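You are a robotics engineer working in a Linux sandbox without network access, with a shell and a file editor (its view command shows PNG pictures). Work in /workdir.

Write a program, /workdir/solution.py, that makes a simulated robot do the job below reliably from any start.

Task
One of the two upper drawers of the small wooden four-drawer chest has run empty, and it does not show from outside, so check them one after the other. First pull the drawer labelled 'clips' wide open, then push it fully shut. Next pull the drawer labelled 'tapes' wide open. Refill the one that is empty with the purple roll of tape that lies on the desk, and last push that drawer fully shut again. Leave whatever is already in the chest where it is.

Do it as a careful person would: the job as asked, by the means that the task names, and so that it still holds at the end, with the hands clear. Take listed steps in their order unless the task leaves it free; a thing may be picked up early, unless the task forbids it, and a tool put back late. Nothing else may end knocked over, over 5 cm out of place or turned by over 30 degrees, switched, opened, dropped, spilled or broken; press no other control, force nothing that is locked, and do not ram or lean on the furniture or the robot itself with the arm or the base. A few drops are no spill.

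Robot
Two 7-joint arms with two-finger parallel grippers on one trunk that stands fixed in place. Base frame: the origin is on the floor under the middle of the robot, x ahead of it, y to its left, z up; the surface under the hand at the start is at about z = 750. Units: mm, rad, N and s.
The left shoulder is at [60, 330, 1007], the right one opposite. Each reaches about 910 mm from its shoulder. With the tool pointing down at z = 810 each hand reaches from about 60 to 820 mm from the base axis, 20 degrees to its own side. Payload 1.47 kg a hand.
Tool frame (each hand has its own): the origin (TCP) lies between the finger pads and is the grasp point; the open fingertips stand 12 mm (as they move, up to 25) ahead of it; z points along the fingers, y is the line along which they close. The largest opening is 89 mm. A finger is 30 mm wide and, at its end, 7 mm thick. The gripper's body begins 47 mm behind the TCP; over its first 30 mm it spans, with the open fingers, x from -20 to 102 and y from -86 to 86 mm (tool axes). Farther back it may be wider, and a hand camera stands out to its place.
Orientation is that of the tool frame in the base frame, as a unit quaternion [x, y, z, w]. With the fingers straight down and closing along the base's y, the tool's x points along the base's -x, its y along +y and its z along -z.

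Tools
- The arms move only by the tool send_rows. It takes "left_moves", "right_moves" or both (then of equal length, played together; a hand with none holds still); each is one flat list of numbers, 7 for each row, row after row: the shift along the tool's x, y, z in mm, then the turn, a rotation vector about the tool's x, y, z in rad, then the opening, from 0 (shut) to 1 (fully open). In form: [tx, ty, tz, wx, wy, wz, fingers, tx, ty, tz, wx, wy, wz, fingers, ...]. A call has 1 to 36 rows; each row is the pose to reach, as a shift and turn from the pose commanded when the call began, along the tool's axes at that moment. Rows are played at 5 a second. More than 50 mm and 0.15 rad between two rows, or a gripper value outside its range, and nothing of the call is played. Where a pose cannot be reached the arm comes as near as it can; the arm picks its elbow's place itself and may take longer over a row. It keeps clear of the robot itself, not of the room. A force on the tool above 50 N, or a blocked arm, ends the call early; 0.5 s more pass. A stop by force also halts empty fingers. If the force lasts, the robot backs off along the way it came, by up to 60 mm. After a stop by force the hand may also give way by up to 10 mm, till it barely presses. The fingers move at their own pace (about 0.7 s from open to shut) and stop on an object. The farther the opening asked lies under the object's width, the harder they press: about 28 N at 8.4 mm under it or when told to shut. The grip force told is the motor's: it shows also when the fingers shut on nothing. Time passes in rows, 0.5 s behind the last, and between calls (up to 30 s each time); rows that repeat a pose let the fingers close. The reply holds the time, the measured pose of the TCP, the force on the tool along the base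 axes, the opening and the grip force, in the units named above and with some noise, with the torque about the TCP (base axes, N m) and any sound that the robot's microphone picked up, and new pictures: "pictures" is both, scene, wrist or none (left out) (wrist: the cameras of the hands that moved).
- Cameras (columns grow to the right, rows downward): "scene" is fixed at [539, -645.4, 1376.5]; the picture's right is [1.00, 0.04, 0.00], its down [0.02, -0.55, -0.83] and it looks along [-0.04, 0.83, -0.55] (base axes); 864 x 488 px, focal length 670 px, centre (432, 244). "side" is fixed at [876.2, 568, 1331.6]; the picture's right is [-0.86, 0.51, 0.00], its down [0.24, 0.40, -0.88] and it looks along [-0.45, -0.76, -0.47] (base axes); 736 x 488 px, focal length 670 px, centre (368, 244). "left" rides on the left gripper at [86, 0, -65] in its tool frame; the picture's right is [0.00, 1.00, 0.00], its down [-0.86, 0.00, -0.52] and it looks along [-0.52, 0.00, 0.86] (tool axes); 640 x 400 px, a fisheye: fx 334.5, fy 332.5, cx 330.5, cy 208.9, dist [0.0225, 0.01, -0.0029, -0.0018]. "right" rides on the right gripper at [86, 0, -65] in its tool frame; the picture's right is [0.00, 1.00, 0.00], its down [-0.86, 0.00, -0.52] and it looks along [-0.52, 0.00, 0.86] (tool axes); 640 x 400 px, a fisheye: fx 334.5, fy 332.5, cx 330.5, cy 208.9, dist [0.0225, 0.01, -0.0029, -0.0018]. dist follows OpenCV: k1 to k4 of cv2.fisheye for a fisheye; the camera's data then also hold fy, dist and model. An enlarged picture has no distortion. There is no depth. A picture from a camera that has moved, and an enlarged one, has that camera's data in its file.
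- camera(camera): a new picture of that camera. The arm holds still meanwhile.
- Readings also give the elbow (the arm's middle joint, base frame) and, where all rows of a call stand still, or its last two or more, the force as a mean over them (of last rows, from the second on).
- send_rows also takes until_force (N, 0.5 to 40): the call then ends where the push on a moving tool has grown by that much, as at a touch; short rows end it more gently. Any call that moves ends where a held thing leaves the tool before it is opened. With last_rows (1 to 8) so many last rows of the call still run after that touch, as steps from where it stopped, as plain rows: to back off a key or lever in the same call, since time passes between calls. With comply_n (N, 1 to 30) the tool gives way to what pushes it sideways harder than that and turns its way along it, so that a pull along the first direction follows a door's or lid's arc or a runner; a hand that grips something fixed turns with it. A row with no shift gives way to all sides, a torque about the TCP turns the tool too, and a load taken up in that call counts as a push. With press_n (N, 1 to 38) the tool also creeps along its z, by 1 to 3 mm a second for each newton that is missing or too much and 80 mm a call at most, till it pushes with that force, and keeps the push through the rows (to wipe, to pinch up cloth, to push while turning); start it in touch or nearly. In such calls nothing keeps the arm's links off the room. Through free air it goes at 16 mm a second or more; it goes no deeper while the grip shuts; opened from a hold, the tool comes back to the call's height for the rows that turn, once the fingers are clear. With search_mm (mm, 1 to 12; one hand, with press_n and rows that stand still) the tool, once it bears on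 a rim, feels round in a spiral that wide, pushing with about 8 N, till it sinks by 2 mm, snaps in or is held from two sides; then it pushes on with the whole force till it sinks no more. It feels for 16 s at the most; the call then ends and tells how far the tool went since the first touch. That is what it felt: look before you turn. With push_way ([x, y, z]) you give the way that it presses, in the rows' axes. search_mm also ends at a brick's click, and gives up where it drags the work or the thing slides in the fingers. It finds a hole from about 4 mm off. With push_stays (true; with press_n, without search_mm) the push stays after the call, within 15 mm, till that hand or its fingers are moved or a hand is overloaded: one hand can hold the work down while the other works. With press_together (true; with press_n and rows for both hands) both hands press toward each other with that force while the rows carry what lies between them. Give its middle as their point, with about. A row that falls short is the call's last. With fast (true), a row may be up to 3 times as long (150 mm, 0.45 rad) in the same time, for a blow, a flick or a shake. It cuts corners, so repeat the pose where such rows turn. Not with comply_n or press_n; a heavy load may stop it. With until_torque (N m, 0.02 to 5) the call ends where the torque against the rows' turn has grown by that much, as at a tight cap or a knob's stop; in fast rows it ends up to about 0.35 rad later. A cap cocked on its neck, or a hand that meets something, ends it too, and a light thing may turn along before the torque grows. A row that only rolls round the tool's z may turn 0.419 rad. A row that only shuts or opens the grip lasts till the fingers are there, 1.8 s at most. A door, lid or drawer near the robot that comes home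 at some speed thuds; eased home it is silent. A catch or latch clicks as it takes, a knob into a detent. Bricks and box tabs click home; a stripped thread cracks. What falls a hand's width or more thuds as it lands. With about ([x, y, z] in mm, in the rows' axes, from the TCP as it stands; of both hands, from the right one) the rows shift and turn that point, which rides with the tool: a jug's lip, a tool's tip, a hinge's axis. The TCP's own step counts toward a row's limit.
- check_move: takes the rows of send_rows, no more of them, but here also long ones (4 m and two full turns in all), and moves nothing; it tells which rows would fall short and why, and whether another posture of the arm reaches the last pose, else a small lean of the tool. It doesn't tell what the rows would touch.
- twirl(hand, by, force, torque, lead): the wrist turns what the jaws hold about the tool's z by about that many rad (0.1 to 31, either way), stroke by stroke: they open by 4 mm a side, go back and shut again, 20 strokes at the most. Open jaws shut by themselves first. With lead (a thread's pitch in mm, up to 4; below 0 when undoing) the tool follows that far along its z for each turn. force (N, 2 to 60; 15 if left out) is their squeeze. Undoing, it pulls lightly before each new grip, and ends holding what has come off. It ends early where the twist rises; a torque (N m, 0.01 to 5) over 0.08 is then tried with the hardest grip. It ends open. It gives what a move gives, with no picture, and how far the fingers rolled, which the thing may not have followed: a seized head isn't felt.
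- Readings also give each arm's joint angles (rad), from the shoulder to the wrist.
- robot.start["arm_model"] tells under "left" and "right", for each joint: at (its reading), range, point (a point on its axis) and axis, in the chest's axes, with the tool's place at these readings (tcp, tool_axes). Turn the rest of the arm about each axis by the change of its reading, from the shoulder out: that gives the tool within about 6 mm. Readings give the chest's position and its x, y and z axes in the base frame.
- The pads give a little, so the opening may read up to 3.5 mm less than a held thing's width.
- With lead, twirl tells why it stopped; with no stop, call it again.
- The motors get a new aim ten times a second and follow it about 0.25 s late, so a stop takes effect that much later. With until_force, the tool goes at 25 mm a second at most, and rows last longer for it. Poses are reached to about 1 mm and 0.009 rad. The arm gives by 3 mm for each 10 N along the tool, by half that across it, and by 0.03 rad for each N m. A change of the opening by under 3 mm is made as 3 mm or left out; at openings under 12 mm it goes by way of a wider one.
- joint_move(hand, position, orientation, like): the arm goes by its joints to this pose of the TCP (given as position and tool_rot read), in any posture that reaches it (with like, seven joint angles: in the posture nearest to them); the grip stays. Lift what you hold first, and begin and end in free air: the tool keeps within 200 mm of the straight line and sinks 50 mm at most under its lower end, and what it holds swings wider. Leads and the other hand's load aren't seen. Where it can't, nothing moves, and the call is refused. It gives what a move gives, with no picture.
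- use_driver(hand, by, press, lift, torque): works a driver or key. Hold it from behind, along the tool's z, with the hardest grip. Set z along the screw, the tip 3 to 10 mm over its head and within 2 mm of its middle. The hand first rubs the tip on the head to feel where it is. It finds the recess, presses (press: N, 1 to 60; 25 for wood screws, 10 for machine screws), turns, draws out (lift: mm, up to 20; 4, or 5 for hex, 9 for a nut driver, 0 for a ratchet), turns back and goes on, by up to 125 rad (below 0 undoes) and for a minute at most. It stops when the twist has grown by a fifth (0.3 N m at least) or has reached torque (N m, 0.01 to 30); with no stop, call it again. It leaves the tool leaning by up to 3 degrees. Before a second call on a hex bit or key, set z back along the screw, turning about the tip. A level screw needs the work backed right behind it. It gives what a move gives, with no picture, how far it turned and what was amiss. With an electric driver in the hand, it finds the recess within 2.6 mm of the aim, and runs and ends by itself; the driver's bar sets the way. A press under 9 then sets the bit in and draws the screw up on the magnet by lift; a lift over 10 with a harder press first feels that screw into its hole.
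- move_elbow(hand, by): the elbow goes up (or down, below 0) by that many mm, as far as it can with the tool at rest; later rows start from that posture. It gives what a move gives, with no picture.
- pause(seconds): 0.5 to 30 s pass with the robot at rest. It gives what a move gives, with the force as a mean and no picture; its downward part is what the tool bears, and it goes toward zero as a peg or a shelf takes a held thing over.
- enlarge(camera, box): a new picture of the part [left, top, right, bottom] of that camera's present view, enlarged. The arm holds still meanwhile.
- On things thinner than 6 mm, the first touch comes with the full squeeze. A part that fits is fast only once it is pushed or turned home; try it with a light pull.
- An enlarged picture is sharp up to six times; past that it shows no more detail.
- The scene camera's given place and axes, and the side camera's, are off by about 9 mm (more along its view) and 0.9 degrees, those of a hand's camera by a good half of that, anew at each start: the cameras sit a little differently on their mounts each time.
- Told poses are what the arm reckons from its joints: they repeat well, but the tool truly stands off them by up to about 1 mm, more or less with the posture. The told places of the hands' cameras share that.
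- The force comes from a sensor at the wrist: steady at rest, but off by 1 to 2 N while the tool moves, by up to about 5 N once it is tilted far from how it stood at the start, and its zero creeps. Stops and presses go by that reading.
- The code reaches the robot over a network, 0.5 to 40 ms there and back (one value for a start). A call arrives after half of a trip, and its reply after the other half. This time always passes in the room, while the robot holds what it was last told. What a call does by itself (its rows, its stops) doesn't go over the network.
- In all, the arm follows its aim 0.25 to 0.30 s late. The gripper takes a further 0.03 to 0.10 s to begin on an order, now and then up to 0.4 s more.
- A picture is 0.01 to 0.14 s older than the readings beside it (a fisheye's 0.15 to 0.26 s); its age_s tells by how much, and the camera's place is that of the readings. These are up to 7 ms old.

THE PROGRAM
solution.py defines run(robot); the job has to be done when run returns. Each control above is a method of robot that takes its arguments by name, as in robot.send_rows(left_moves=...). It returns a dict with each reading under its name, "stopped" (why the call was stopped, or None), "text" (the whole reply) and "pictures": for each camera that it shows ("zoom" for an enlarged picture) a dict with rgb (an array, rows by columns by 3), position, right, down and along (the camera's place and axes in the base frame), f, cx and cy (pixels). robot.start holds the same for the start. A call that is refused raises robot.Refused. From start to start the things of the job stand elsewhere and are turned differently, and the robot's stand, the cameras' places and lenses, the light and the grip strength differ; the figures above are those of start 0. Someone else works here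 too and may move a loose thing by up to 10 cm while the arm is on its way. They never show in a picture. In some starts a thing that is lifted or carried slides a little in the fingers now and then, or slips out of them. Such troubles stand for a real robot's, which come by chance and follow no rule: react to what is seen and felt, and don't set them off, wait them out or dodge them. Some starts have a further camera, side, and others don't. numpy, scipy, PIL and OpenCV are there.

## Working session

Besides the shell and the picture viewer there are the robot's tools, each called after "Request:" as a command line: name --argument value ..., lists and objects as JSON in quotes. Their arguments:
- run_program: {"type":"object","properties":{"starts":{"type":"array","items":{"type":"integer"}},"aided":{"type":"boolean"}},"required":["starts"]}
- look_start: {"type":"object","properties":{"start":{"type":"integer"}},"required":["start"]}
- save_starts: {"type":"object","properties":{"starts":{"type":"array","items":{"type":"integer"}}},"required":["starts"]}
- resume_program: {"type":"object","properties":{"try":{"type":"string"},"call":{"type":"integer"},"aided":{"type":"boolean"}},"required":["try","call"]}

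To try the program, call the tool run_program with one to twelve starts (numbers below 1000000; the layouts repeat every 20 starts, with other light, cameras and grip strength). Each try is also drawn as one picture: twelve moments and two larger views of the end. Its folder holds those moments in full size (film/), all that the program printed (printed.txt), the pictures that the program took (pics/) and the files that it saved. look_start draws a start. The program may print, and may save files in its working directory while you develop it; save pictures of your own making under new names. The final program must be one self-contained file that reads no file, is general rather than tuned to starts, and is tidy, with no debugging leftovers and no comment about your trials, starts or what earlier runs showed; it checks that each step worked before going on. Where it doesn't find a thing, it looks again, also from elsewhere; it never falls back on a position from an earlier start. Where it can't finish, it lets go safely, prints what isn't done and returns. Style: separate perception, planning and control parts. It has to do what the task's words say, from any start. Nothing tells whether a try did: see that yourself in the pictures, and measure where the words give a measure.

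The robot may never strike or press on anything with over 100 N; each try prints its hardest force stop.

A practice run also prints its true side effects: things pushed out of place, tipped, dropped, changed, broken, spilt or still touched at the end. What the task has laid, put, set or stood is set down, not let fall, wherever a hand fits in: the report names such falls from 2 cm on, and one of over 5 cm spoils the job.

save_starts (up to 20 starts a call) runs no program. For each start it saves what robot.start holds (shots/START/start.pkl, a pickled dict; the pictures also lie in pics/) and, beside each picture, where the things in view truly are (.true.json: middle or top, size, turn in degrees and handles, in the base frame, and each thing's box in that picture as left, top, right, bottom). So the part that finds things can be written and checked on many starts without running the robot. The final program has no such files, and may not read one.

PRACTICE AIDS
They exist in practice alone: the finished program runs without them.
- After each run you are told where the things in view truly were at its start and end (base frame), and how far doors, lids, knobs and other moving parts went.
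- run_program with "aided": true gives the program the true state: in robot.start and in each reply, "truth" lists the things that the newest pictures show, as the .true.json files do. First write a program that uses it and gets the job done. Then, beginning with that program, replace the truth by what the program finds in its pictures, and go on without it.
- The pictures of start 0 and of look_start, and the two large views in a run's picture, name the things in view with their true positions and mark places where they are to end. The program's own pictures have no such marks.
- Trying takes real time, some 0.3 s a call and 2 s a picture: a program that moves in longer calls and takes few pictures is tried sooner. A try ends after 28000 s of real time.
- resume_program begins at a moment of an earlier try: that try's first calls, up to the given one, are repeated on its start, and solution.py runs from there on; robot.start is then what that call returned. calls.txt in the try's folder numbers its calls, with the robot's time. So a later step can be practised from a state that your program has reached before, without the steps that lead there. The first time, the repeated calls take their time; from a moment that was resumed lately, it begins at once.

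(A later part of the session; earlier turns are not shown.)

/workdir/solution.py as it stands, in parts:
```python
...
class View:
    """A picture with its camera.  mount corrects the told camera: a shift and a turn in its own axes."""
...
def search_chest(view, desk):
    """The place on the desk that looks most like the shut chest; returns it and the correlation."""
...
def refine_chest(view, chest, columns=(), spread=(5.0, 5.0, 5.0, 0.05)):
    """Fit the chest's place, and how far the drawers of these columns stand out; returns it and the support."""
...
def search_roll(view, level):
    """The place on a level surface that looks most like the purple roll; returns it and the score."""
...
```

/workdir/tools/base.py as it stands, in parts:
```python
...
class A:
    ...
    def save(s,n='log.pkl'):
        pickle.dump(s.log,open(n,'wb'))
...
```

```bash
cd /workdir && python3 - <<'E'
from PIL import Image, ImageDraw
def sheet(items,out,cols=3,size=(512,320)):
    rows=-(-len(items)//cols); im=Image.new('RGB',(cols*size[0],rows*size[1]))
    for i,(f,l) in enumerate(items):
        t=Image.open(f).convert('RGB').resize(size); ImageDraw.Draw(t).text((4,4),l,fill=(255,0,0)); im.paste(t,(i%cols*size[0],i//cols*size[1]))
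    im.save(out)
sheet([(f'runs/018_start318/pics/{n}_right.png',n) for n in '101 112 117 121 132 137 148 175 203'.split()],'view/s318.png')
sheet([(f'runs/{r}/pics/{n}_right.png',r[-3:]+' '+n) for r,ns in (('017_start302','059 070 074'),('017_start306','059 070 075'),('017_start309','098 109 114'),('018_start316','099 110 114')) for n in ns.split()],'view/slips.png',size=(448,280))
E
sed -n 84,125p runs/018_start318/calls.txt | tr '\n' ';'
```

```text
84 112.5 s camera;85 114.5 s send_rows;86 116.1 s send_rows;87 118.0 s send_rows;88 121.4 s send_rows;89 122.5 s send_rows;90 122.5 s check_move;91 125.4 s send_rows;92 126.4 s pause;93 126.5 s camera;94 128.2 s check_move;95 130.1 s send_rows;96 131.2 s pause;97 131.2 s camera;98 132.7 s check_move;99 133.8 s send_rows;100 134.8 s pause;101 134.8 s camera;102 135.4 s check_move;103 137.1 s send_rows;104 141.2 s send_rows;105 143.5 s send_rows;106 144.4 s send_rows;107 144.4 s check_move;108 146.3 s send_rows;109 147.3 s pause;110 147.4 s camera;111 148.1 s check_move;112 150.2 s send_rows;113 151.2 s pause;114 151.2 s camera;115 152.7 s check_move;116 153.8 s send_rows;117 154.8 s pause;118 154.8 s camera;119 157.8 s check_move;120 157.8 s check_move;121 159.5 s send_rows;122 161.2 s send_rows;123 162.2 s pause;124 162.2 s camera;125 164.0 s send_rows;
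```

View /workdir/view/s318.png

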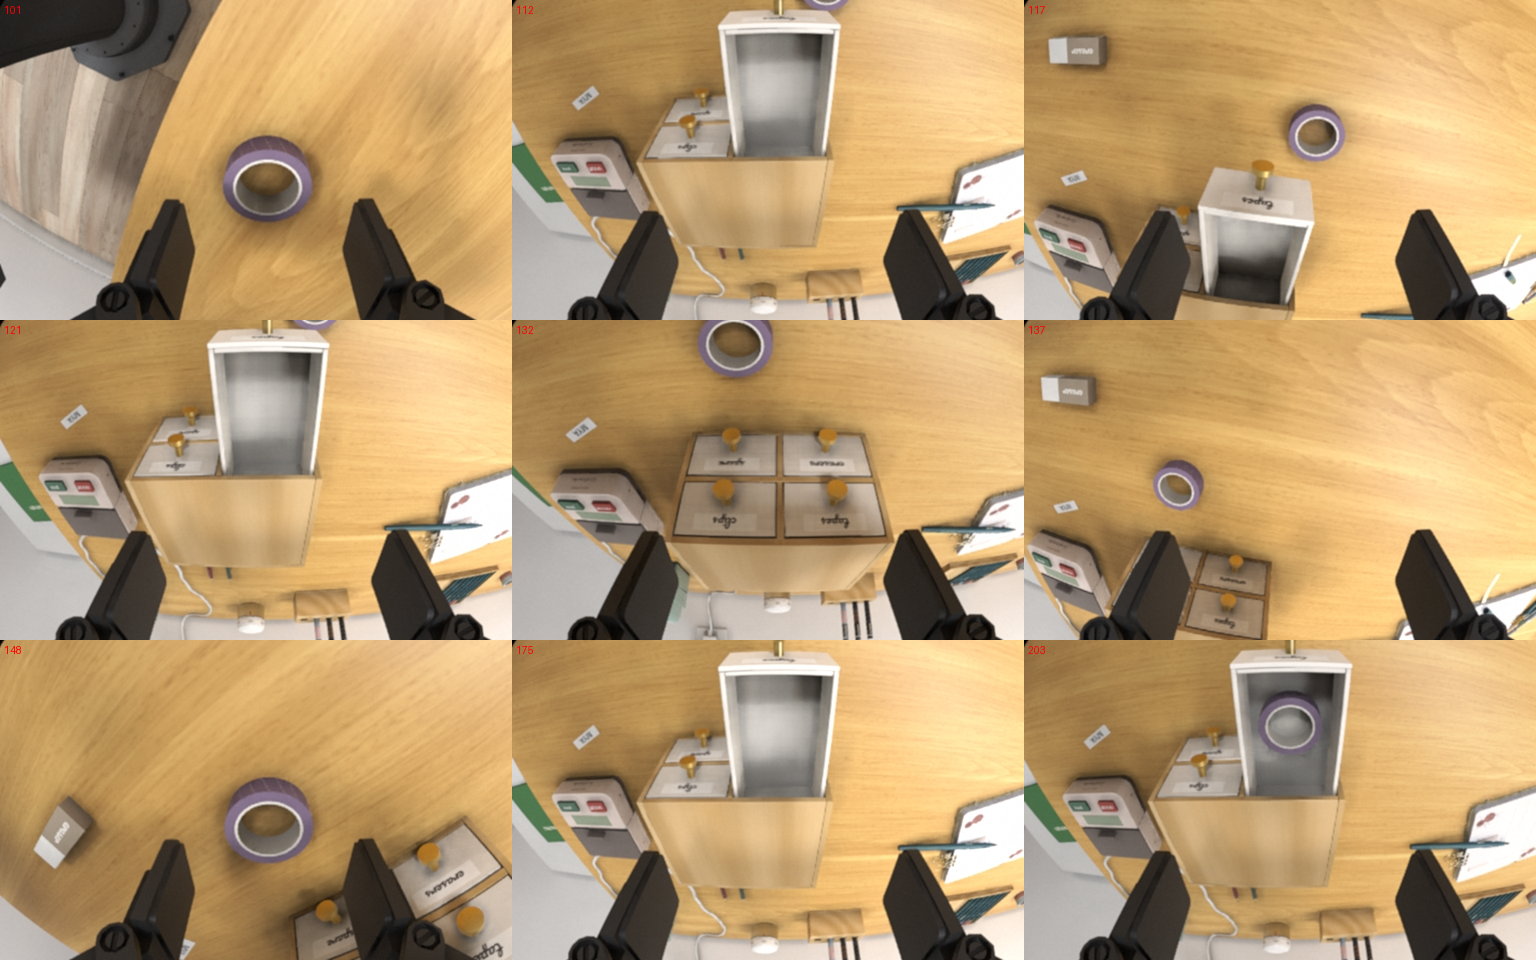

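View /workdir/view/slips.png

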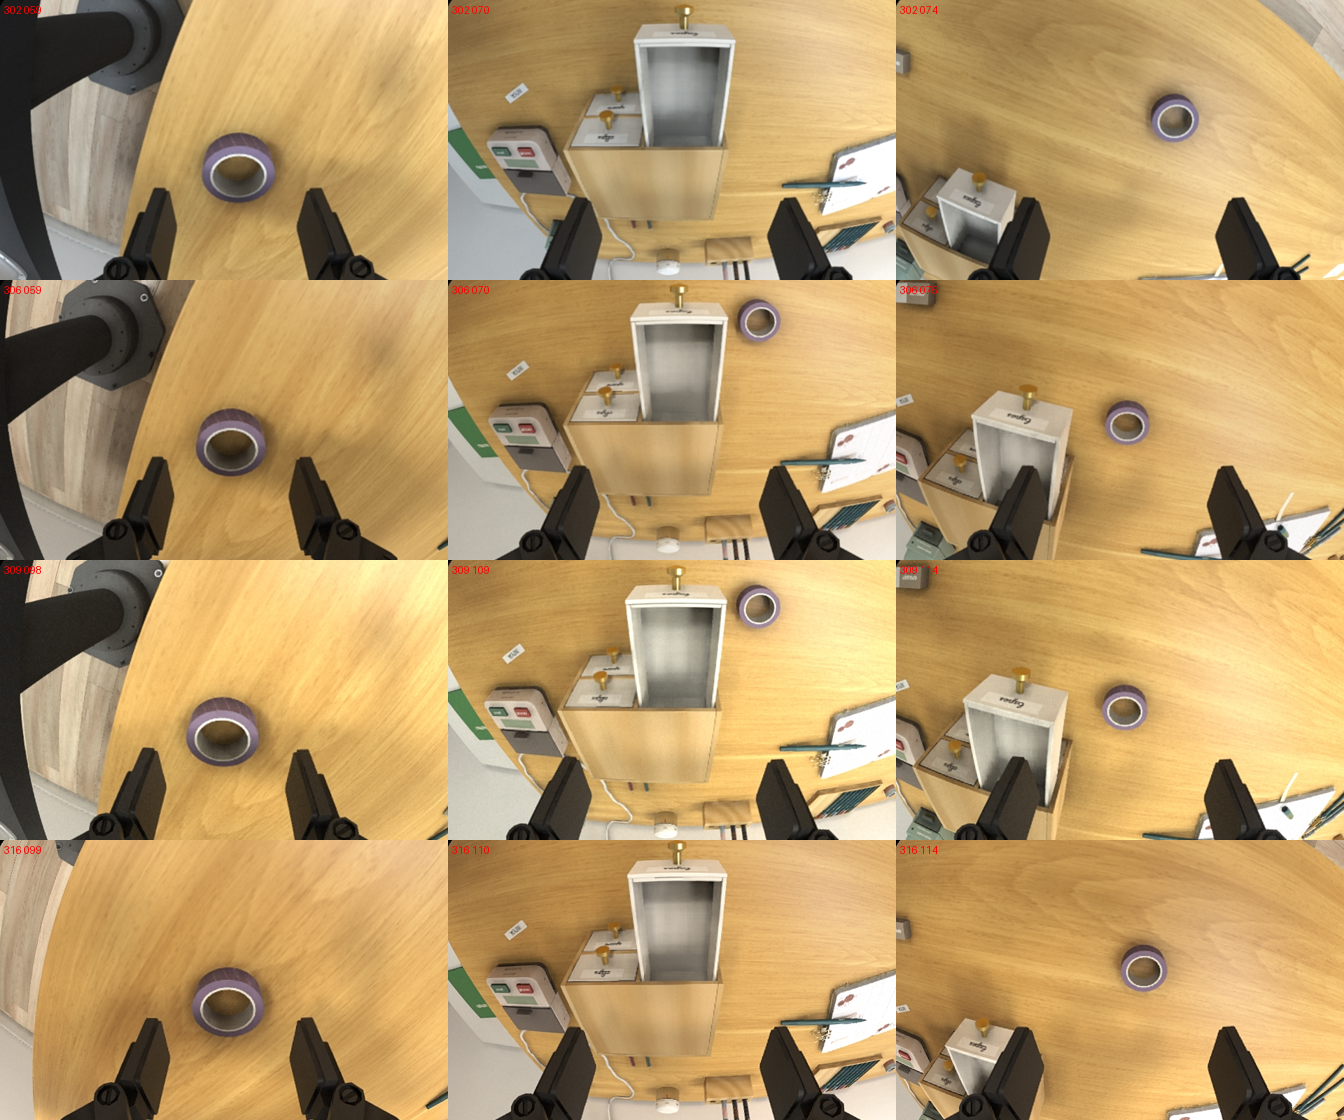

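Request:
run_program --starts '[5120,7341,12982,20463,33704,48125,59066,71287,84448,99309,123450,234571]' --aided false

```text
start 5120: the program ran to its end; ended at 104 s after 73 calls; force stops 0; side effects: none; picture: runs/020_start5120/film.png
truly, at the start (base frame, mm): 'clips' drawer middle [751.0, -139.0, 817.0], slid to 0.0 (shut 0.0, open 90.0); 'tapes' drawer middle [751.0, -70.0, 817.0], slid to 0.0 (shut 0.0, open 90.0); plum washi tape middle [445.0, 101.0, 758.0], turned 88.0 degrees; 'tapes' drawer top [759.0, -70.0, 805.0], turned -90.0 degrees; eraser middle [550.0, -250.0, 756.0], turned -90.0 degrees
truly, at the end (base frame, mm): 'clips' drawer middle [753.0, -139.0, 817.0], slid to 0.0 (shut 0.0, open 90.0); 'tapes' drawer middle [754.0, -70.0, 817.0], slid to -0.0 (shut 0.0, open 90.0); plum washi tape middle [751.0, -70.0, 813.0], turned 57.0 degrees; 'tapes' drawer top [761.0, -70.0, 805.0], turned -90.0 degrees; rose pen cap middle [352.0, 740.0, 756.0], turned -90.0 degrees; rose brush pen middle [428.0, 740.0, 755.0], turned -90.0 degrees
truly, parts that move: 'clips' drawer slides from 0 (shut) to 90 (open) mm: 0 at the start, 0 to 90 on the way, 0 at the end; 'tapes' drawer slides from 0 (shut) to 90 (open) mm: 0 at the start, 0 to 90 on the way, -0 at the end; 'spare' drawer slides from 0 (shut) to 90 (open) mm: 0 at the start, 0 to 0 on the way, 0 at the end; label printer's power key slides from 0 (shut) to 2 (open) mm: -0 at the start, -0 to -0 on the way, -0 at the end; 'erasers' drawer slides from 0 (shut) to 90 (open) mm: 0 at the start, 0 to 0 on the way, 0 at the end; print key slides from 0 (shut) to 2 (open) mm: -0 at the start, -0 to -0 on the way, -0 at the end; cassette flap turns from 0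 (shut) to 110 (open) degrees: -0 at the start, -0 to -0 on the way, -0 at the end; binder clip lever turns from 0 (shut) to 67 (open) degrees: -0 at the start, -0 to -0 on the way, -0 at the end
Done.

start 7341: the program ran to its end; ended at 116 s after 88 calls; force stops 0; side effects: none; picture: runs/020_start7341/film.png
truly, at the start (base frame, mm): 'clips' drawer middle [751.0, -140.0, 817.0], slid to 0.0 (shut 0.0, open 90.0); 'tapes' drawer middle [751.0, -71.0, 817.0], slid to 0.0 (shut 0.0, open 90.0); plum washi tape middle [464.0, 154.0, 758.0], turned 170.0 degrees; eraser middle [550.0, -250.0, 756.0], turned -90.0 degrees; misspelt label middle [695.0, -290.0, 750.0], turned -66.0 degrees; bookmark ribbon middle [719.0, 311.0, 751.0], its own corners [[752.0, 316.0, 756.0], [750.0, 324.0, 756.0], [686.0, 306.0, 750.0], [689.0, 298.0, 750.0]], 100% lying open; small drawer chest middle [761.0, -105.0, 799.0], turned -90.0 degrees; 'spare' drawer middle [751.0, -140.0, 770.0], slid to 0.0 (shut 0.0, open 90.0)
truly, at the end (base frame, mm): 'clips' drawer middle [758.0, -139.0, 817.0], slid to 0.1 (shut 0.0, open 90.0); 'tapes' drawer middle [758.0, -70.0, 817.0], slid to -0.0 (shut 0.0, open 90.0); plum washi tape middle [756.0, -72.0, 813.0], turned 145.0 degrees; rose pen cap middle [352.0, 740.0, 756.0], turned -90.0 degrees; rose brush pen middle [428.0, 740.0, 755.0], turned -90.0 degrees
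truly, parts that move: 'clips' drawer slides from 0 (shut) to 90 (open) mm: 0 at the start, 0 to 90 on the way, 0.1 at the end; 'tapes' drawer slides from 0 (shut) to 90 (open) mm: 0 at the start, 0 to 90 on the way, -0 at the end; 'spare' drawer slides from 0 (shut) to 90 (open) mm: 0 at the start, 0 to 0 on the way, 0 at the end; label printer's power key slides from 0 (shut) to 2 (open) mm: -0 at the start, -0 to -0 on the way, -0 at the end; 'erasers' drawer slides from 0 (shut) to 90 (open) mm: 0 at the start, 0 to 0 on the way, 0 at the end; print key slides from 0 (shut) to 2 (open) mm: -0 at the start, -0 to -0 on the way, -0 at the end; cassette flap turns from 0 (shut) to 110 (open) degrees: -0 at the start, -0 to -0 on the way, -0 at the end; binder clip lever turns from 0 (shut) to 68 (open) degrees: 31.4 at the start, 31.4 to 31.4 on the way, 31.4 at the end
Done.

start 12982: the program ran to its end; ended at 104 s after 73 calls; force stops 0; side effects: none; picture: runs/020_start12982/film.png
truly, at the start (base frame, mm): 'clips' drawer middle [701.0, -140.0, 817.0], slid to 0.0 (shut 0.0, open 90.0); 'tapes' drawer middle [701.0, -71.0, 817.0], slid to 0.0 (shut 0.0, open 90.0); plum washi tape middle [381.0, 113.0, 758.0], turned -97.0 degrees; 'tapes' drawer top [709.0, -71.0, 805.0], turned -90.0 degrees; eraser middle [500.0, -250.0, 756.0], turned -90.0 degrees; misspelt label middle [645.0, -290.0, 750.0], turned -66.0 degrees; label printer's power key middle [716.0, -284.0, 788.0], slid to -0.0 (shut 0.0, open 2.0); print key middle [716.0, -332.0, 788.0], slid to -0.0 (shut 0.0, open 2.0); 'spare' drawer middle [701.0, -140.0, 770.0], slid to 0.0 (shut 0.0, open 90.0); small drawer chest middle [711.0, -105.0, 799.0], turned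 -90.0 degrees
truly, at the end (base frame, mm): 'clips' drawer middle [708.0, -140.0, 817.0], slid to 0.1 (shut 0.0, open 90.0); 'tapes' drawer middle [708.0, -71.0, 817.0], slid to -0.0 (shut 0.0, open 90.0); plum washi tape middle [705.0, -70.0, 813.0], turned -123.0 degrees; 'tapes' drawer top [715.0, -71.0, 805.0], turned -90.0 degrees; rose pen cap middle [302.0, 740.0, 756.0], turned -90.0 degrees; rose brush pen middle [378.0, 740.0, 755.0], turned -90.0 degrees
truly, parts that move: 'clips' drawer slides from 0 (shut) to 90 (open) mm: 0 at the start, 0 to 90 on the way, 0.1 at the end; 'tapes' drawer slides from 0 (shut) to 90 (open) mm: 0 at the start, 0 to 90 on the way, -0 at the end; label printer's power key slides from 0 (shut) to 2 (open) mm: -0 at the start, -0 to -0 on the way, -0 at the end; print key slides from 0 (shut) to 2 (open) mm: -0 at the start, -0 to -0 on the way, -0 at the end; 'spare' drawer slides from 0 (shut) to 90 (open) mm: 0 at the start, 0 to 0 on the way, 0 at the end; 'erasers' drawer slides from 0 (shut) to 90 (open) mm: 0 at the start, 0 to 0 on the way, 0 at the end; cassette flap turns from 0 (shut) to 110 (open) degrees: -0 at the start, -0 to -0 on the way, -0 at the end; binder clip lever turns from 0 (shut) to 67 (open) degrees: -0 at the start, -0 to -0 on the way, -0 at the end
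Done.

start 20463: the program ran to its end; ended at 128 s after 100 calls; force stops 0; side effects: none; picture: runs/020_start20463/film.png
truly, at the start (base frame, mm): 'clips' drawer middle [701.0, -90.0, 817.0], slid to 0.0 (shut 0.0, open 90.0); 'tapes' drawer middle [701.0, -21.0, 817.0], slid to 0.0 (shut 0.0, open 90.0); plum washi tape middle [557.0, -32.0, 758.0], turned -140.0 degrees; 'tapes' drawer top [709.0, -21.0, 805.0], turned -90.0 degrees; eraser middle [500.0, -200.0, 756.0], turned -90.0 degrees; misspelt label middle [645.0, -240.0, 750.0], turned -66.0 degrees; label printer's power key middle [716.0, -234.0, 788.0], slid to -0.0 (shut 0.0, open 2.0); small drawer chest middle [711.0, -55.0, 799.0], turned -90.0 degrees; 'spare' drawer middle [701.0, -90.0, 770.0], slid to 0.0 (shut 0.0, open 90.0); print key middle [716.0, -282.0, 788.0], slid to -0.0 (shut 0.0, open 2.0); 'erasers' drawer middle [701.0, -21.0, 770.0], slid to 0.0 (shut 0.0, open 90.0); label printer middle [760.0, -260.0, 768.0], turned -90.0 degrees
truly, at the end (base frame, mm): 'clips' drawer middle [705.0, -90.0, 817.0], slid to 0.1 (shut 0.0, open 90.0); 'tapes' drawer middle [705.0, -21.0, 817.0], slid to -0.0 (shut 0.0, open 90.0); plum washi tape middle [700.0, -20.0, 813.0], turned -168.0 degrees; 'tapes' drawer top [713.0, -21.0, 805.0], turned -90.0 degrees; rose pen cap middle [302.0, 790.0, 756.0], turned -90.0 degrees; rose brush pen middle [378.0, 790.0, 755.0], turned -90.0 degrees
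truly, parts that move: 'clips' drawer slides from 0 (shut) to 90 (open) mm: 0 at the start, 0 to 90 on the way, 0.1 at the end; 'tapes' drawer slides from 0 (shut) to 90 (open) mm: 0 at the start, 0 to 90 on the way, -0 at the end; label printer's power key slides from 0 (shut) to 2 (open) mm: -0 at the start, -0 to -0 on the way, -0 at the end; 'spare' drawer slides from 0 (shut) to 90 (open) mm: 0 at the start, 0 to 0 on the way, 0 at the end; print key slides from 0 (shut) to 2 (open) mm: -0 at the start, -0 to -0 on the way, -0 at the end; 'erasers' drawer slides from 0 (shut) to 90 (open) mm: 0 at the start, 0 to 0 on the way, 0 at the end; cassette flap turns from 0 (shut) to 110 (open) degrees: -0 at the start, -0 to -0 on the way, -0 at the end; binder clip lever turns from 0 (shut) to 67 (open) degrees: -0 at the start, -0 to -0 on the way, -0 at the end
Done.

start 33704: the program ran to its end; ended at 166 s after 123 calls; force stops 0; side effects: none; picture: runs/020_start33704/film.png
truly, at the start (base frame, mm): 'clips' drawer middle [751.0, -140.0, 817.0], slid to 0.0 (shut 0.0, open 90.0); 'tapes' drawer middle [751.0, -71.0, 817.0], slid to 0.0 (shut 0.0, open 90.0); plum washi tape middle [538.0, 185.0, 758.0], turned 161.0 degrees; 'tapes' drawer top [759.0, -71.0, 805.0], turned -90.0 degrees; eraser middle [550.0, -250.0, 756.0], turned -90.0 degrees; misspelt label middle [695.0, -290.0, 750.0], turned -66.0 degrees
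truly, at the end (base frame, mm): 'clips' drawer middle [757.0, -139.0, 817.0], slid to 0.0 (shut 0.0, open 90.0); 'tapes' drawer middle [757.0, -70.0, 817.0], slid to -0.0 (shut 0.0, open 90.0); plum washi tape middle [754.0, -70.0, 813.0], turned 104.0 degrees; 'tapes' drawer top [765.0, -70.0, 805.0], turned -90.0 degrees; rose pen cap middle [352.0, 740.0, 756.0], turned -90.0 degrees; rose brush pen middle [428.0, 740.0, 755.0], turned -90.0 degrees
truly, parts that move: 'clips' drawer slides from 0 (shut) to 90 (open) mm: 0 at the start, 0 to 90 on the way, 0 at the end; 'tapes' drawer slides from 0 (shut) to 90 (open) mm: 0 at the start, 0 to 90 on the way, -0 at the end; 'spare' drawer slides from 0 (shut) to 90 (open) mm: 0 at the start, 0 to 0 on the way, 0 at the end; label printer's power key slides from 0 (shut) to 2 (open) mm: -0 at the start, -0 to -0 on the way, -0 at the end; 'erasers' drawer slides from 0 (shut) to 90 (open) mm: 0 at the start, 0 to 0 on the way, 0 at the end; print key slides from 0 (shut) to 2 (open) mm: -0 at the start, -0 to -0 on the way, -0 at the end; cassette flap turns from 0 (shut) to 110 (open) degrees: -0 at the start, -0 to -0 on the way, -0 at the end; planner cover turns from 0 (shut) to 180 (open) degrees: 177.9 at the start, 177.9 to 177.9 on the way, 177.9 at the end
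Done.

start 48125: the program ran to its end; ended at 134 s after 100 calls; force stops 0; side effects: none; picture: runs/020_start48125/film.png
truly, at the start (base frame, mm): 'clips' drawer middle [701.0, -90.0, 817.0], slid to 0.0 (shut 0.0, open 90.0); 'tapes' drawer middle [701.0, -21.0, 817.0], slid to 0.0 (shut 0.0, open 90.0); plum washi tape middle [510.0, 186.0, 758.0], turned 96.0 degrees; 'tapes' drawer top [709.0, -21.0, 805.0], turned -90.0 degrees; eraser middle [500.0, -200.0, 756.0], turned -90.0 degrees
truly, at the end (base frame, mm): 'clips' drawer middle [705.0, -90.0, 817.0], slid to 0.0 (shut 0.0, open 90.0); 'tapes' drawer middle [705.0, -21.0, 817.0], slid to -0.0 (shut 0.0, open 90.0); plum washi tape middle [704.0, -22.0, 813.0], turned 59.0 degrees; 'tapes' drawer top [713.0, -21.0, 805.0], turned -90.0 degrees; rose pen cap middle [302.0, 790.0, 756.0], turned -90.0 degrees; rose brush pen middle [378.0, 790.0, 755.0], turned -90.0 degrees
truly, parts that move: 'clips' drawer slides from 0 (shut) to 90 (open) mm: 0 at the start, 0 to 90 on the way, 0 at the end; 'tapes' drawer slides from 0 (shut) to 90 (open) mm: 0 at the start, 0 to 90 on the way, -0 at the end; 'spare' drawer slides from 0 (shut) to 90 (open) mm: 0 at the start, 0 to 0 on the way, 0 at the end; label printer's power key slides from 0 (shut) to 2 (open) mm: -0 at the start, -0 to -0 on the way, -0 at the end; 'erasers' drawer slides from 0 (shut) to 90 (open) mm: 0 at the start, 0 to 0 on the way, 0 at the end; print key slides from 0 (shut) to 2 (open) mm: -0 at the start, -0 to -0 on the way, -0 at the end; cassette flap turns from 0 (shut) to 110 (open) degrees: -0 at the start, -0 to -0 on the way, -0 at the end; binder clip lever turns from 0 (shut)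 to 68 (open) degrees: 31.4 at the start, 31.4 to 31.4 on the way, 31.4 at the end
Done.

start 59066: the program ran to its end; ended at 104 s after 73 calls; force stops 0; side effects: none; picture: runs/020_start59066/film.png
truly, at the start (base frame, mm): 'clips' drawer middle [751.0, -90.0, 817.0], slid to 0.0 (shut 0.0, open 90.0); 'tapes' drawer middle [751.0, -21.0, 817.0], slid to 0.0 (shut 0.0, open 90.0); plum washi tape middle [430.0, 217.0, 758.0], turned 63.0 degrees; 'tapes' drawer top [759.0, -21.0, 805.0], turned -90.0 degrees; eraser middle [550.0, -200.0, 756.0], turned -90.0 degrees
truly, at the end (base frame, mm): 'clips' drawer middle [756.0, -89.0, 817.0], slid to 0.0 (shut 0.0, open 90.0); 'tapes' drawer middle [756.0, -20.0, 817.0], slid to -0.0 (shut 0.0, open 90.0); plum washi tape middle [755.0, -21.0, 813.0], turned 35.0 degrees; 'tapes' drawer top [764.0, -20.0, 805.0], turned -90.0 degrees; rose pen cap middle [352.0, 790.0, 756.0], turned -90.0 degrees; rose brush pen middle [428.0, 790.0, 755.0], turned -90.0 degrees
truly, parts that move: 'clips' drawer slides from 0 (shut) to 90 (open) mm: 0 at the start, 0 to 90 on the way, 0 at the end; 'tapes' drawer slides from 0 (shut) to 90 (open) mm: 0 at the start, 0 to 89.5 on the way, -0 at the end; 'spare' drawer slides from 0 (shut) to 90 (open) mm: 0 at the start, 0 to 0 on the way, 0 at the end; label printer's power key slides from 0 (shut) to 2 (open) mm: -0 at the start, -0 to -0 on the way, -0 at the end; 'erasers' drawer slides from 0 (shut) to 90 (open) mm: 0 at the start, 0 to 0 on the way, 0 at the end; print key slides from 0 (shut) to 2 (open) mm: -0 at the start, -0 to -0 on the way, -0 at the end; cassette flap turns from 0 (shut) to 110 (open) degrees: -0 at the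 start, -0 to -0 on the way, -0 at the end; binder clip lever turns from 0 (shut) to 67 (open) degrees: -0 at the start, -0 to -0 on the way, -0 at the end
Done.

start 71287: the program ran to its end; ended at 105 s after 73 calls; force stops 0; side effects: none; picture: runs/020_start71287/film.png
truly, at the start (base frame, mm): 'clips' drawer middle [751.0, -140.0, 817.0], slid to 0.0 (shut 0.0, open 90.0); 'tapes' drawer middle [751.0, -71.0, 817.0], slid to 0.0 (shut 0.0, open 90.0); plum washi tape middle [402.0, 202.0, 758.0], turned 26.0 degrees; 'tapes' drawer top [759.0, -71.0, 805.0], turned -90.0 degrees; eraser middle [550.0, -250.0, 756.0], turned -90.0 degrees
truly, at the end (base frame, mm): 'clips' drawer middle [755.0, -140.0, 817.0], slid to 0.1 (shut 0.0, open 90.0); 'tapes' drawer middle [754.0, -71.0, 817.0], slid to 0.0 (shut 0.0, open 90.0); plum washi tape middle [752.0, -71.0, 813.0], turned -58.0 degrees; 'tapes' drawer top [762.0, -71.0, 805.0], turned -90.0 degrees; rose pen cap middle [352.0, 740.0, 756.0], turned -90.0 degrees; rose brush pen middle [428.0, 740.0, 755.0], turned -90.0 degrees
truly, parts that move: 'clips' drawer slides from 0 (shut) to 90 (open) mm: 0 at the start, 0 to 90 on the way, 0.1 at the end; 'tapes' drawer slides from 0 (shut) to 90 (open) mm: 0 at the start, 0 to 90 on the way, 0 at the end; 'spare' drawer slides from 0 (shut) to 90 (open) mm: 0 at the start, 0 to 0 on the way, 0 at the end; label printer's power key slides from 0 (shut) to 2 (open) mm: -0 at the start, -0 to -0 on the way, -0 at the end; 'erasers' drawer slides from 0 (shut) to 90 (open) mm: 0 at the start, 0 to 0 on the way, 0 at the end; print key slides from 0 (shut) to 2 (open) mm: -0 at the start, -0 to -0 on the way, -0 at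 the end; cassette flap turns from 0 (shut) to 110 (open) degrees: -0 at the start, -0 to -0 on the way, -0 at the end; binder clip lever turns from 0 (shut) to 67 (open) degrees: -0 at the start, -0 to -0 on the way, -0 at the end
Done.

start 84448: the program ran to its end; ended at 137 s after 96 calls; force stops 0; side effects: none; picture: runs/020_start84448/film.png
truly, at the start (base frame, mm): 'clips' drawer middle [701.0, -140.0, 817.0], slid to 0.0 (shut 0.0, open 90.0); 'tapes' drawer middle [701.0, -71.0, 817.0], slid to 0.0 (shut 0.0, open 90.0); plum washi tape middle [350.0, 265.0, 758.0], turned 54.0 degrees; 'tapes' drawer top [709.0, -71.0, 805.0], turned -90.0 degrees
truly, at the end (base frame, mm): 'clips' drawer middle [704.0, -140.0, 817.0], slid to 0.0 (shut 0.0, open 90.0); 'tapes' drawer middle [704.0, -71.0, 817.0], slid to -0.0 (shut 0.0, open 90.0); plum washi tape middle [702.0, -72.0, 813.0], turned 26.0 degrees; 'tapes' drawer top [711.0, -71.0, 805.0], turned -90.0 degrees; rose pen cap middle [302.0, 740.0, 756.0], turned -90.0 degrees; rose brush pen middle [378.0, 740.0, 755.0], turned -90.0 degrees
truly, parts that move: 'clips' drawer slides from 0 (shut) to 90 (open) mm: 0 at the start, 0 to 90 on the way, 0 at the end; 'tapes' drawer slides from 0 (shut) to 90 (open) mm: 0 at the start, 0 to 90 on the way, -0 at the end; 'spare' drawer slides from 0 (shut) to 90 (open) mm: 0 at the start, 0 to 0 on the way, 0 at the end; 'erasers' drawer slides from 0 (shut) to 90 (open) mm: 0 at the start, 0 to 0 on the way, 0 at the end; label printer's power key slides from 0 (shut) to 2 (open) mm: -0 at the start, -0 to -0 on the way, -0 at the end; print key slides from 0 (shut) to 2 (open) mm: -0 at the start, -0 to -0 on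 the way, -0 at the end; cassette flap turns from 0 (shut) to 110 (open) degrees: -0 at the start, -0 to -0 on the way, -0 at the end; binder clip lever turns from 0 (shut) to 67 (open) degrees: -0 at the start, -0 to -0 on the way, -0 at the end
Done.

start 99309: the program ran to its end; ended at 154 s after 106 calls; force stops 0; side effects: none; picture: runs/020_start99309/film.png
truly, at the start (base frame, mm): 'clips' drawer middle [701.0, -140.0, 817.0], slid to 0.0 (shut 0.0, open 90.0); 'tapes' drawer middle [701.0, -71.0, 817.0], slid to 0.0 (shut 0.0, open 90.0); plum washi tape middle [448.0, 284.0, 758.0], turned 52.0 degrees; 'tapes' drawer top [709.0, -71.0, 805.0], turned -90.0 degrees; eraser middle [500.0, -250.0, 756.0], turned -90.0 degrees; misspelt label middle [645.0, -290.0, 750.0], turned -66.0 degrees; small drawer chest middle [711.0, -105.0, 799.0], turned -90.0 degrees; label printer's power key middle [716.0, -284.0, 788.0], slid to -0.0 (shut 0.0, open 2.0); 'spare' drawer middle [701.0, -140.0, 770.0], slid to 0.0 (shut 0.0, open 90.0); print key middle [716.0, -332.0, 788.0], slid to -0.0 (shut 0.0, open 2.0); 'erasers' drawer middle [701.0, -71.0, 770.0], slid to 0.0 (shut 0.0, open 90.0)
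truly, at the end (base frame, mm): 'clips' drawer middle [707.0, -140.0, 817.0], slid to 0.0 (shut 0.0, open 90.0); 'tapes' drawer middle [707.0, -71.0, 817.0], slid to -0.0 (shut 0.0, open 90.0); plum washi tape middle [704.0, -71.0, 813.0], turned 24.0 degrees; 'tapes' drawer top [715.0, -71.0, 805.0], turned -90.0 degrees; rose pen cap middle [302.0, 740.0, 756.0], turned -90.0 degrees; rose brush pen middle [378.0, 740.0, 755.0], turned -90.0 degrees
truly, parts that move: 'clips' drawer slides from 0 (shut) to 90 (open) mm: 0 at the start, 0 to 89.9 on the way, 0 at the end; 'tapes' drawer slides from 0 (shut) to 90 (open) mm: 0 at the start, 0 to 89.8 on the way, -0 at the end; label printer's power key slides from 0 (shut) to 2 (open) mm: -0 at the start, -0 to -0 on the way, -0 at the end; 'spare' drawer slides from 0 (shut) to 90 (open) mm: 0 at the start, 0 to 0 on the way, 0 at the end; print key slides from 0 (shut) to 2 (open) mm: -0 at the start, -0 to -0 on the way, -0 at the end; 'erasers' drawer slides from 0 (shut) to 90 (open) mm: 0 at the start, 0 to 0 on the way, 0 at the end; cassette flap turns from 0 (shut) to 110 (open) degrees: -0 at the start, -0 to -0 on the way, -0 at the end; planner cover turns from 0 (shut) to 180 (open) degrees: 177.9 at the start, 177.9 to 177.9 on the way, 177.9 at the end
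Done.

start 123450: the program ran to its end; ended at 104 s after 73 calls; force stops 0; side effects: none; picture: runs/020_start123450/film.png
truly, at the start (base frame, mm): 'clips' drawer middle [701.0, -90.0, 817.0], slid to 0.0 (shut 0.0, open 90.0); 'tapes' drawer middle [701.0, -21.0, 817.0], slid to 0.0 (shut 0.0, open 90.0); plum washi tape middle [419.0, -19.0, 758.0], turned 143.0 degrees; 'tapes' drawer top [709.0, -21.0, 805.0], turned -90.0 degrees; eraser middle [500.0, -200.0, 756.0], turned -90.0 degrees; misspelt label middle [645.0, -240.0, 750.0], turned -66.0 degrees; label printer's power key middle [716.0, -234.0, 788.0], slid to -0.0 (shut 0.0, open 2.0); print key middle [716.0, -282.0, 788.0], slid to -0.0 (shut 0.0, open 2.0)
truly, at the end (base frame, mm): 'clips' drawer middle [705.0, -94.0, 817.0], slid to 0.0 (shut 0.0, open 90.0); 'tapes' drawer middle [702.0, -25.0, 817.0], slid to -0.0 (shut 0.0, open 90.0); plum washi tape middle [700.0, -28.0, 813.0], turned 105.0 degrees; 'tapes' drawer top [710.0, -25.0, 805.0], turned -87.0 degrees; rose pen cap middle [302.0, 790.0, 756.0], turned -90.0 degrees; rose brush pen middle [378.0, 790.0, 755.0], turned -90.0 degrees
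truly, parts that move: 'clips' drawer slides from 0 (shut) to 90 (open) mm: 0 at the start, 0 to 90 on the way, 0 at the end; 'tapes' drawer slides from 0 (shut) to 90 (open) mm: 0 at the start, 0 to 89.2 on the way, -0 at the end; label printer's power key slides from 0 (shut) to 2 (open) mm: -0 at the start, -0 to -0 on the way, -0 at the end; print key slides from 0 (shut) to 2 (open) mm: -0 at the start, -0 to -0 on the way, -0 at the end; 'spare' drawer slides from 0 (shut) to 90 (open) mm: 0 at the start, 0 to 0 on the way, 0 at the end; 'erasers' drawer slides from 0 (shut) to 90 (open) mm: 0 at the start, 0 to 0 on the way, 0 at the end; cassette flap turns from 0 (shut) to 110 (open) degrees: -0 at the start, -0 to -0 on the way, -0 at the end; binder clip lever turns from 0 (shut) to 67 (open) degrees: -0 at the start, -0 to -0 on the way, -0 at the end
Done.

start 234571: the program ran to its end; ended at 153 s after 106 calls; force stops 0; side effects: none; picture: runs/020_start234571/film.png
truly, at the start (base frame, mm): 'clips' drawer middle [751.0, -139.0, 817.0], slid to 0.0 (shut 0.0, open 90.0); 'tapes' drawer middle [751.0, -70.0, 817.0], slid to 0.0 (shut 0.0, open 90.0); plum washi tape middle [524.0, 292.0, 758.0], turned -157.0 degrees; 'tapes' drawer top [759.0, -70.0, 805.0], turned -90.0 degrees; eraser middle [550.0, -250.0, 756.0], turned -90.0 degrees
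truly, at the end (base frame, mm): 'clips' drawer middle [755.0, -140.0, 817.0], slid to 0.1 (shut 0.0, open 90.0); 'tapes' drawer middle [755.0, -71.0, 817.0], slid to -0.0 (shut 0.0, open 90.0); plum washi tape middle [752.0, -72.0, 813.0], turned 168.0 degrees; 'tapes' drawer top [763.0, -71.0, 805.0], turned -90.0 degrees; rose pen cap middle [352.0, 740.0, 756.0], turned -90.0 degrees; rose brush pen middle [428.0, 740.0, 755.0], turned -90.0 degrees
truly, parts that move: 'clips' drawer slides from 0 (shut) to 90 (open) mm: 0 at the start, 0 to 90 on the way, 0.1 at the end; 'tapes' drawer slides from 0 (shut) to 90 (open) mm: 0 at the start, 0 to 90 on the way, -0 at the end; 'spare' drawer slides from 0 (shut) to 90 (open) mm: 0 at the start, 0 to 0 on the way, 0 at the end; 'erasers' drawer slides from 0 (shut) to 90 (open) mm: 0 at the start, 0 to 0 on the way, 0 at the end; label printer's power key slides from 0 (shut) to 2 (open) mm: -0 at the start, -0 to -0 on the way, -0 at the end; print key slides from 0 (shut) to 2 (open) mm: -0 at the start, -0 to -0 on the way, -0 at the end; cassette flap turns from 0 (shut) to 110 (open) degrees: -0 at the start, -0 to -0 on the way, -0 at the end; planner cover turns from 0 (shut) to 180 (open) degrees: 177.9 at the start, 177.9 to 177.9 on the way, 177.9 at the end
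Done.
```

```bash
cd /workdir && python3 - <<'E'
import json,glob,numpy as np,sys
sys.path.insert(0,'/workdir')
from PIL import Image, ImageDraw
import solution as S
def load(f):
    p=json.load(open(f)); p['rgb']=np.array(Image.open(f[:-5]+'.png').convert('RGB')); return p
for s in (7341,20463,33704,48125,84448,99309,234571):
    out=[]
    for f in sorted(glob.glob(f'runs/020_start{s}/pics/*.json')):
        n=f.split('/')[-1][:-5]
        if n.startswith('000') or 'zoom' in n: continue
        p=load(f); roll,sc=S.search_roll(S.View(p),750.0)
        out.append(f"{n[:3]}{n[4]} z{p['position'][2]:.0f}"+(f" ({roll.centre[0]:.0f},{roll.centre[1]:.0f})" if sc>0.45 else ""))
    print(s,' | '.join(out))
print()
fs=[f for f in sorted(glob.glob('runs/020_start123450/pics/*_right.json')) if '/000' not in f]
chest=None
for f in fs:
    v=S.View(load(f)); z=v.position[2]
    if chest is None: chest,_=S.search_chest(v,750.0)
    if 900<z<915 or z>980:
        chest,sup=S.refine_chest(v,chest,(0,1))
        print(f[-14:],chest.origin.round(1),round(np.degrees(chest.yaw),1),np.round(chest.pulled,1),round(sup,2))
size=(448,280); im=Image.new('RGB',(3*size[0],3*size[1]))
for i,f in enumerate(fs[:9]):
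    t=Image.open(f[:-5]+'.png').convert('RGB').resize(size); ImageDraw.Draw(t).text((4,4),f[-14:-5],fill=(255,0,0)); im.paste(t,(i%3*size[0],i//3*size[1]))
im.save('view/s123450.png')
E
```

```text
7341 007r z909 | 021r z985 | 033r z910 | 045r z985 | 050r z951 (468,152) | 058r z872 | 064r z952 (536,148) | 068r z951 (536,148) | 075r z872 (532,148) | 083r z943 (658,-136) | 093r z985 | 104r z910
20463 007r z910 (564,-36) | 013r z952 (556,-36) | 020r z872 (554,-32) | 028r z878 (468,-6) | 036r z950 (456,6) | 041r z910 | 053r z984 | 065r z910 | 077r z984 | 082r z950 (456,6) | 089r z872 (454,10) | 097r z942 (610,-82) | 106r z985 | 117r z910
33704 007r z910 | 013r z952 (536,184) | 021r z873 (538,186) | 028r z879 (446,132) | 037r z952 (436,146) | 042r z911 | 055r z985 | 066r z910 | 079r z986 | 084r z951 (436,146) | 091r z872 (438,146) | 102r z985 | 107r z952 (470,100) | 112r z952 (472,100) | 119r z872 (474,100) | 126r z943 (664,-132) | 135r z985 | 145r z910
48125 007r z910 | 013r z951 (512,182) | 021r z873 (508,182) | 028r z879 (456,106) | 036r z952 (454,122) | 041r z911 | 054r z986 | 066r z910 | 078r z986 | 083r z952 (454,122) | 090r z873 (450,122) | 098r z944 (604,-86) | 107r z985 | 118r z910
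84448 008r z910 | 022r z985 | 034r z910 | 047r z986 | 052r z952 (342,272) | 060r z872 (358,266) | 071r z986 | 076r z953 (474,138) | 080r z952 (474,138) | 088r z872 (486,134) | 095r z943 (630,-136) | 104r z986 | 115r z910
99309 007r z910 | 017l z952 (450,284) | 024l z873 (448,284) | 032l z880 | 044r z952 (384,186) | 049r z910 | 062r z986 | 074r z910 | 087r z986 | 092r z952 (384,186) | 100r z873 (392,190) | 107r z943 (624,-132) | 116r z986 | 127r z911
234571 007r z910 | 017l z953 (526,290) | 024l z873 (524,292) | 032l z880 | 044r z952 (432,156) | 049r z910 | 062r z985 | 073r z911 | 086r z985 | 091r z951 (432,156) | 099r z871 (430,148) | 106r z943 (660,-148) | 115r z985 | 126r z910

007_right.json [647.2 -56.4 750.4] 0.1 [0. 0.] 1.0
021_right.json [647.2 -59.8 750.9] 1.4 [90.4  0.7] 0.98
033_right.json [648.  -60.8 750.7] 1.9 [0.  0.1] 0.98
046_right.json [648.4 -64.6 750.7] 3.4 [ 0.7 89.4] 0.94
076_right.json [648.4 -64.8 750.8] 3.4 [ 0.7 89.5] 0.97
087_right.json [649.7 -63.8 750.4] 2.6 [0.  0.3] 0.98
```

View /workdir/view/s123450.png

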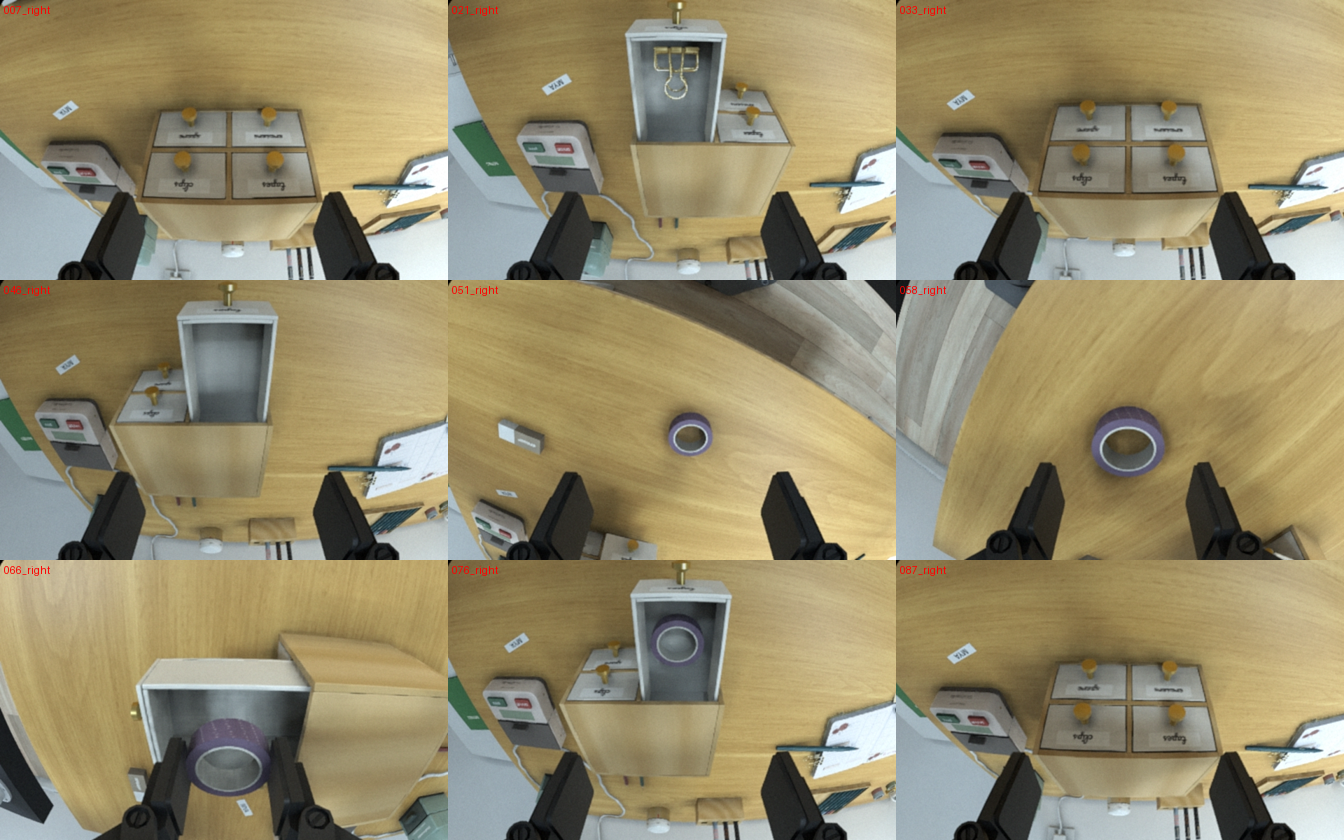

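```bash
cd /workdir && md5sum solution.py runs/017_start300/solution.py runs/018_start319/solution.py runs/020_start234571/solution.py && grep -nE "truth|pickle|[^_]open\(|np\.load|imread|print\(" solution.py; cat runs/0{17,18,20}_start*/printed.txt | sort | uniq -c
```

```text
b6849ded6f135b8e2b71599b6e104485  solution.py
b6849ded6f135b8e2b71599b6e104485  runs/017_start300/solution.py
b6849ded6f135b8e2b71599b6e104485  runs/018_start319/solution.py
b6849ded6f135b8e2b71599b6e104485  runs/020_start234571/solution.py
1392:            print(f"Stopped: {trouble}. Not done: {'; '.join(name for name, _ in steps[number:])}.")
1395:        print("Done.")
     32 Done.
```

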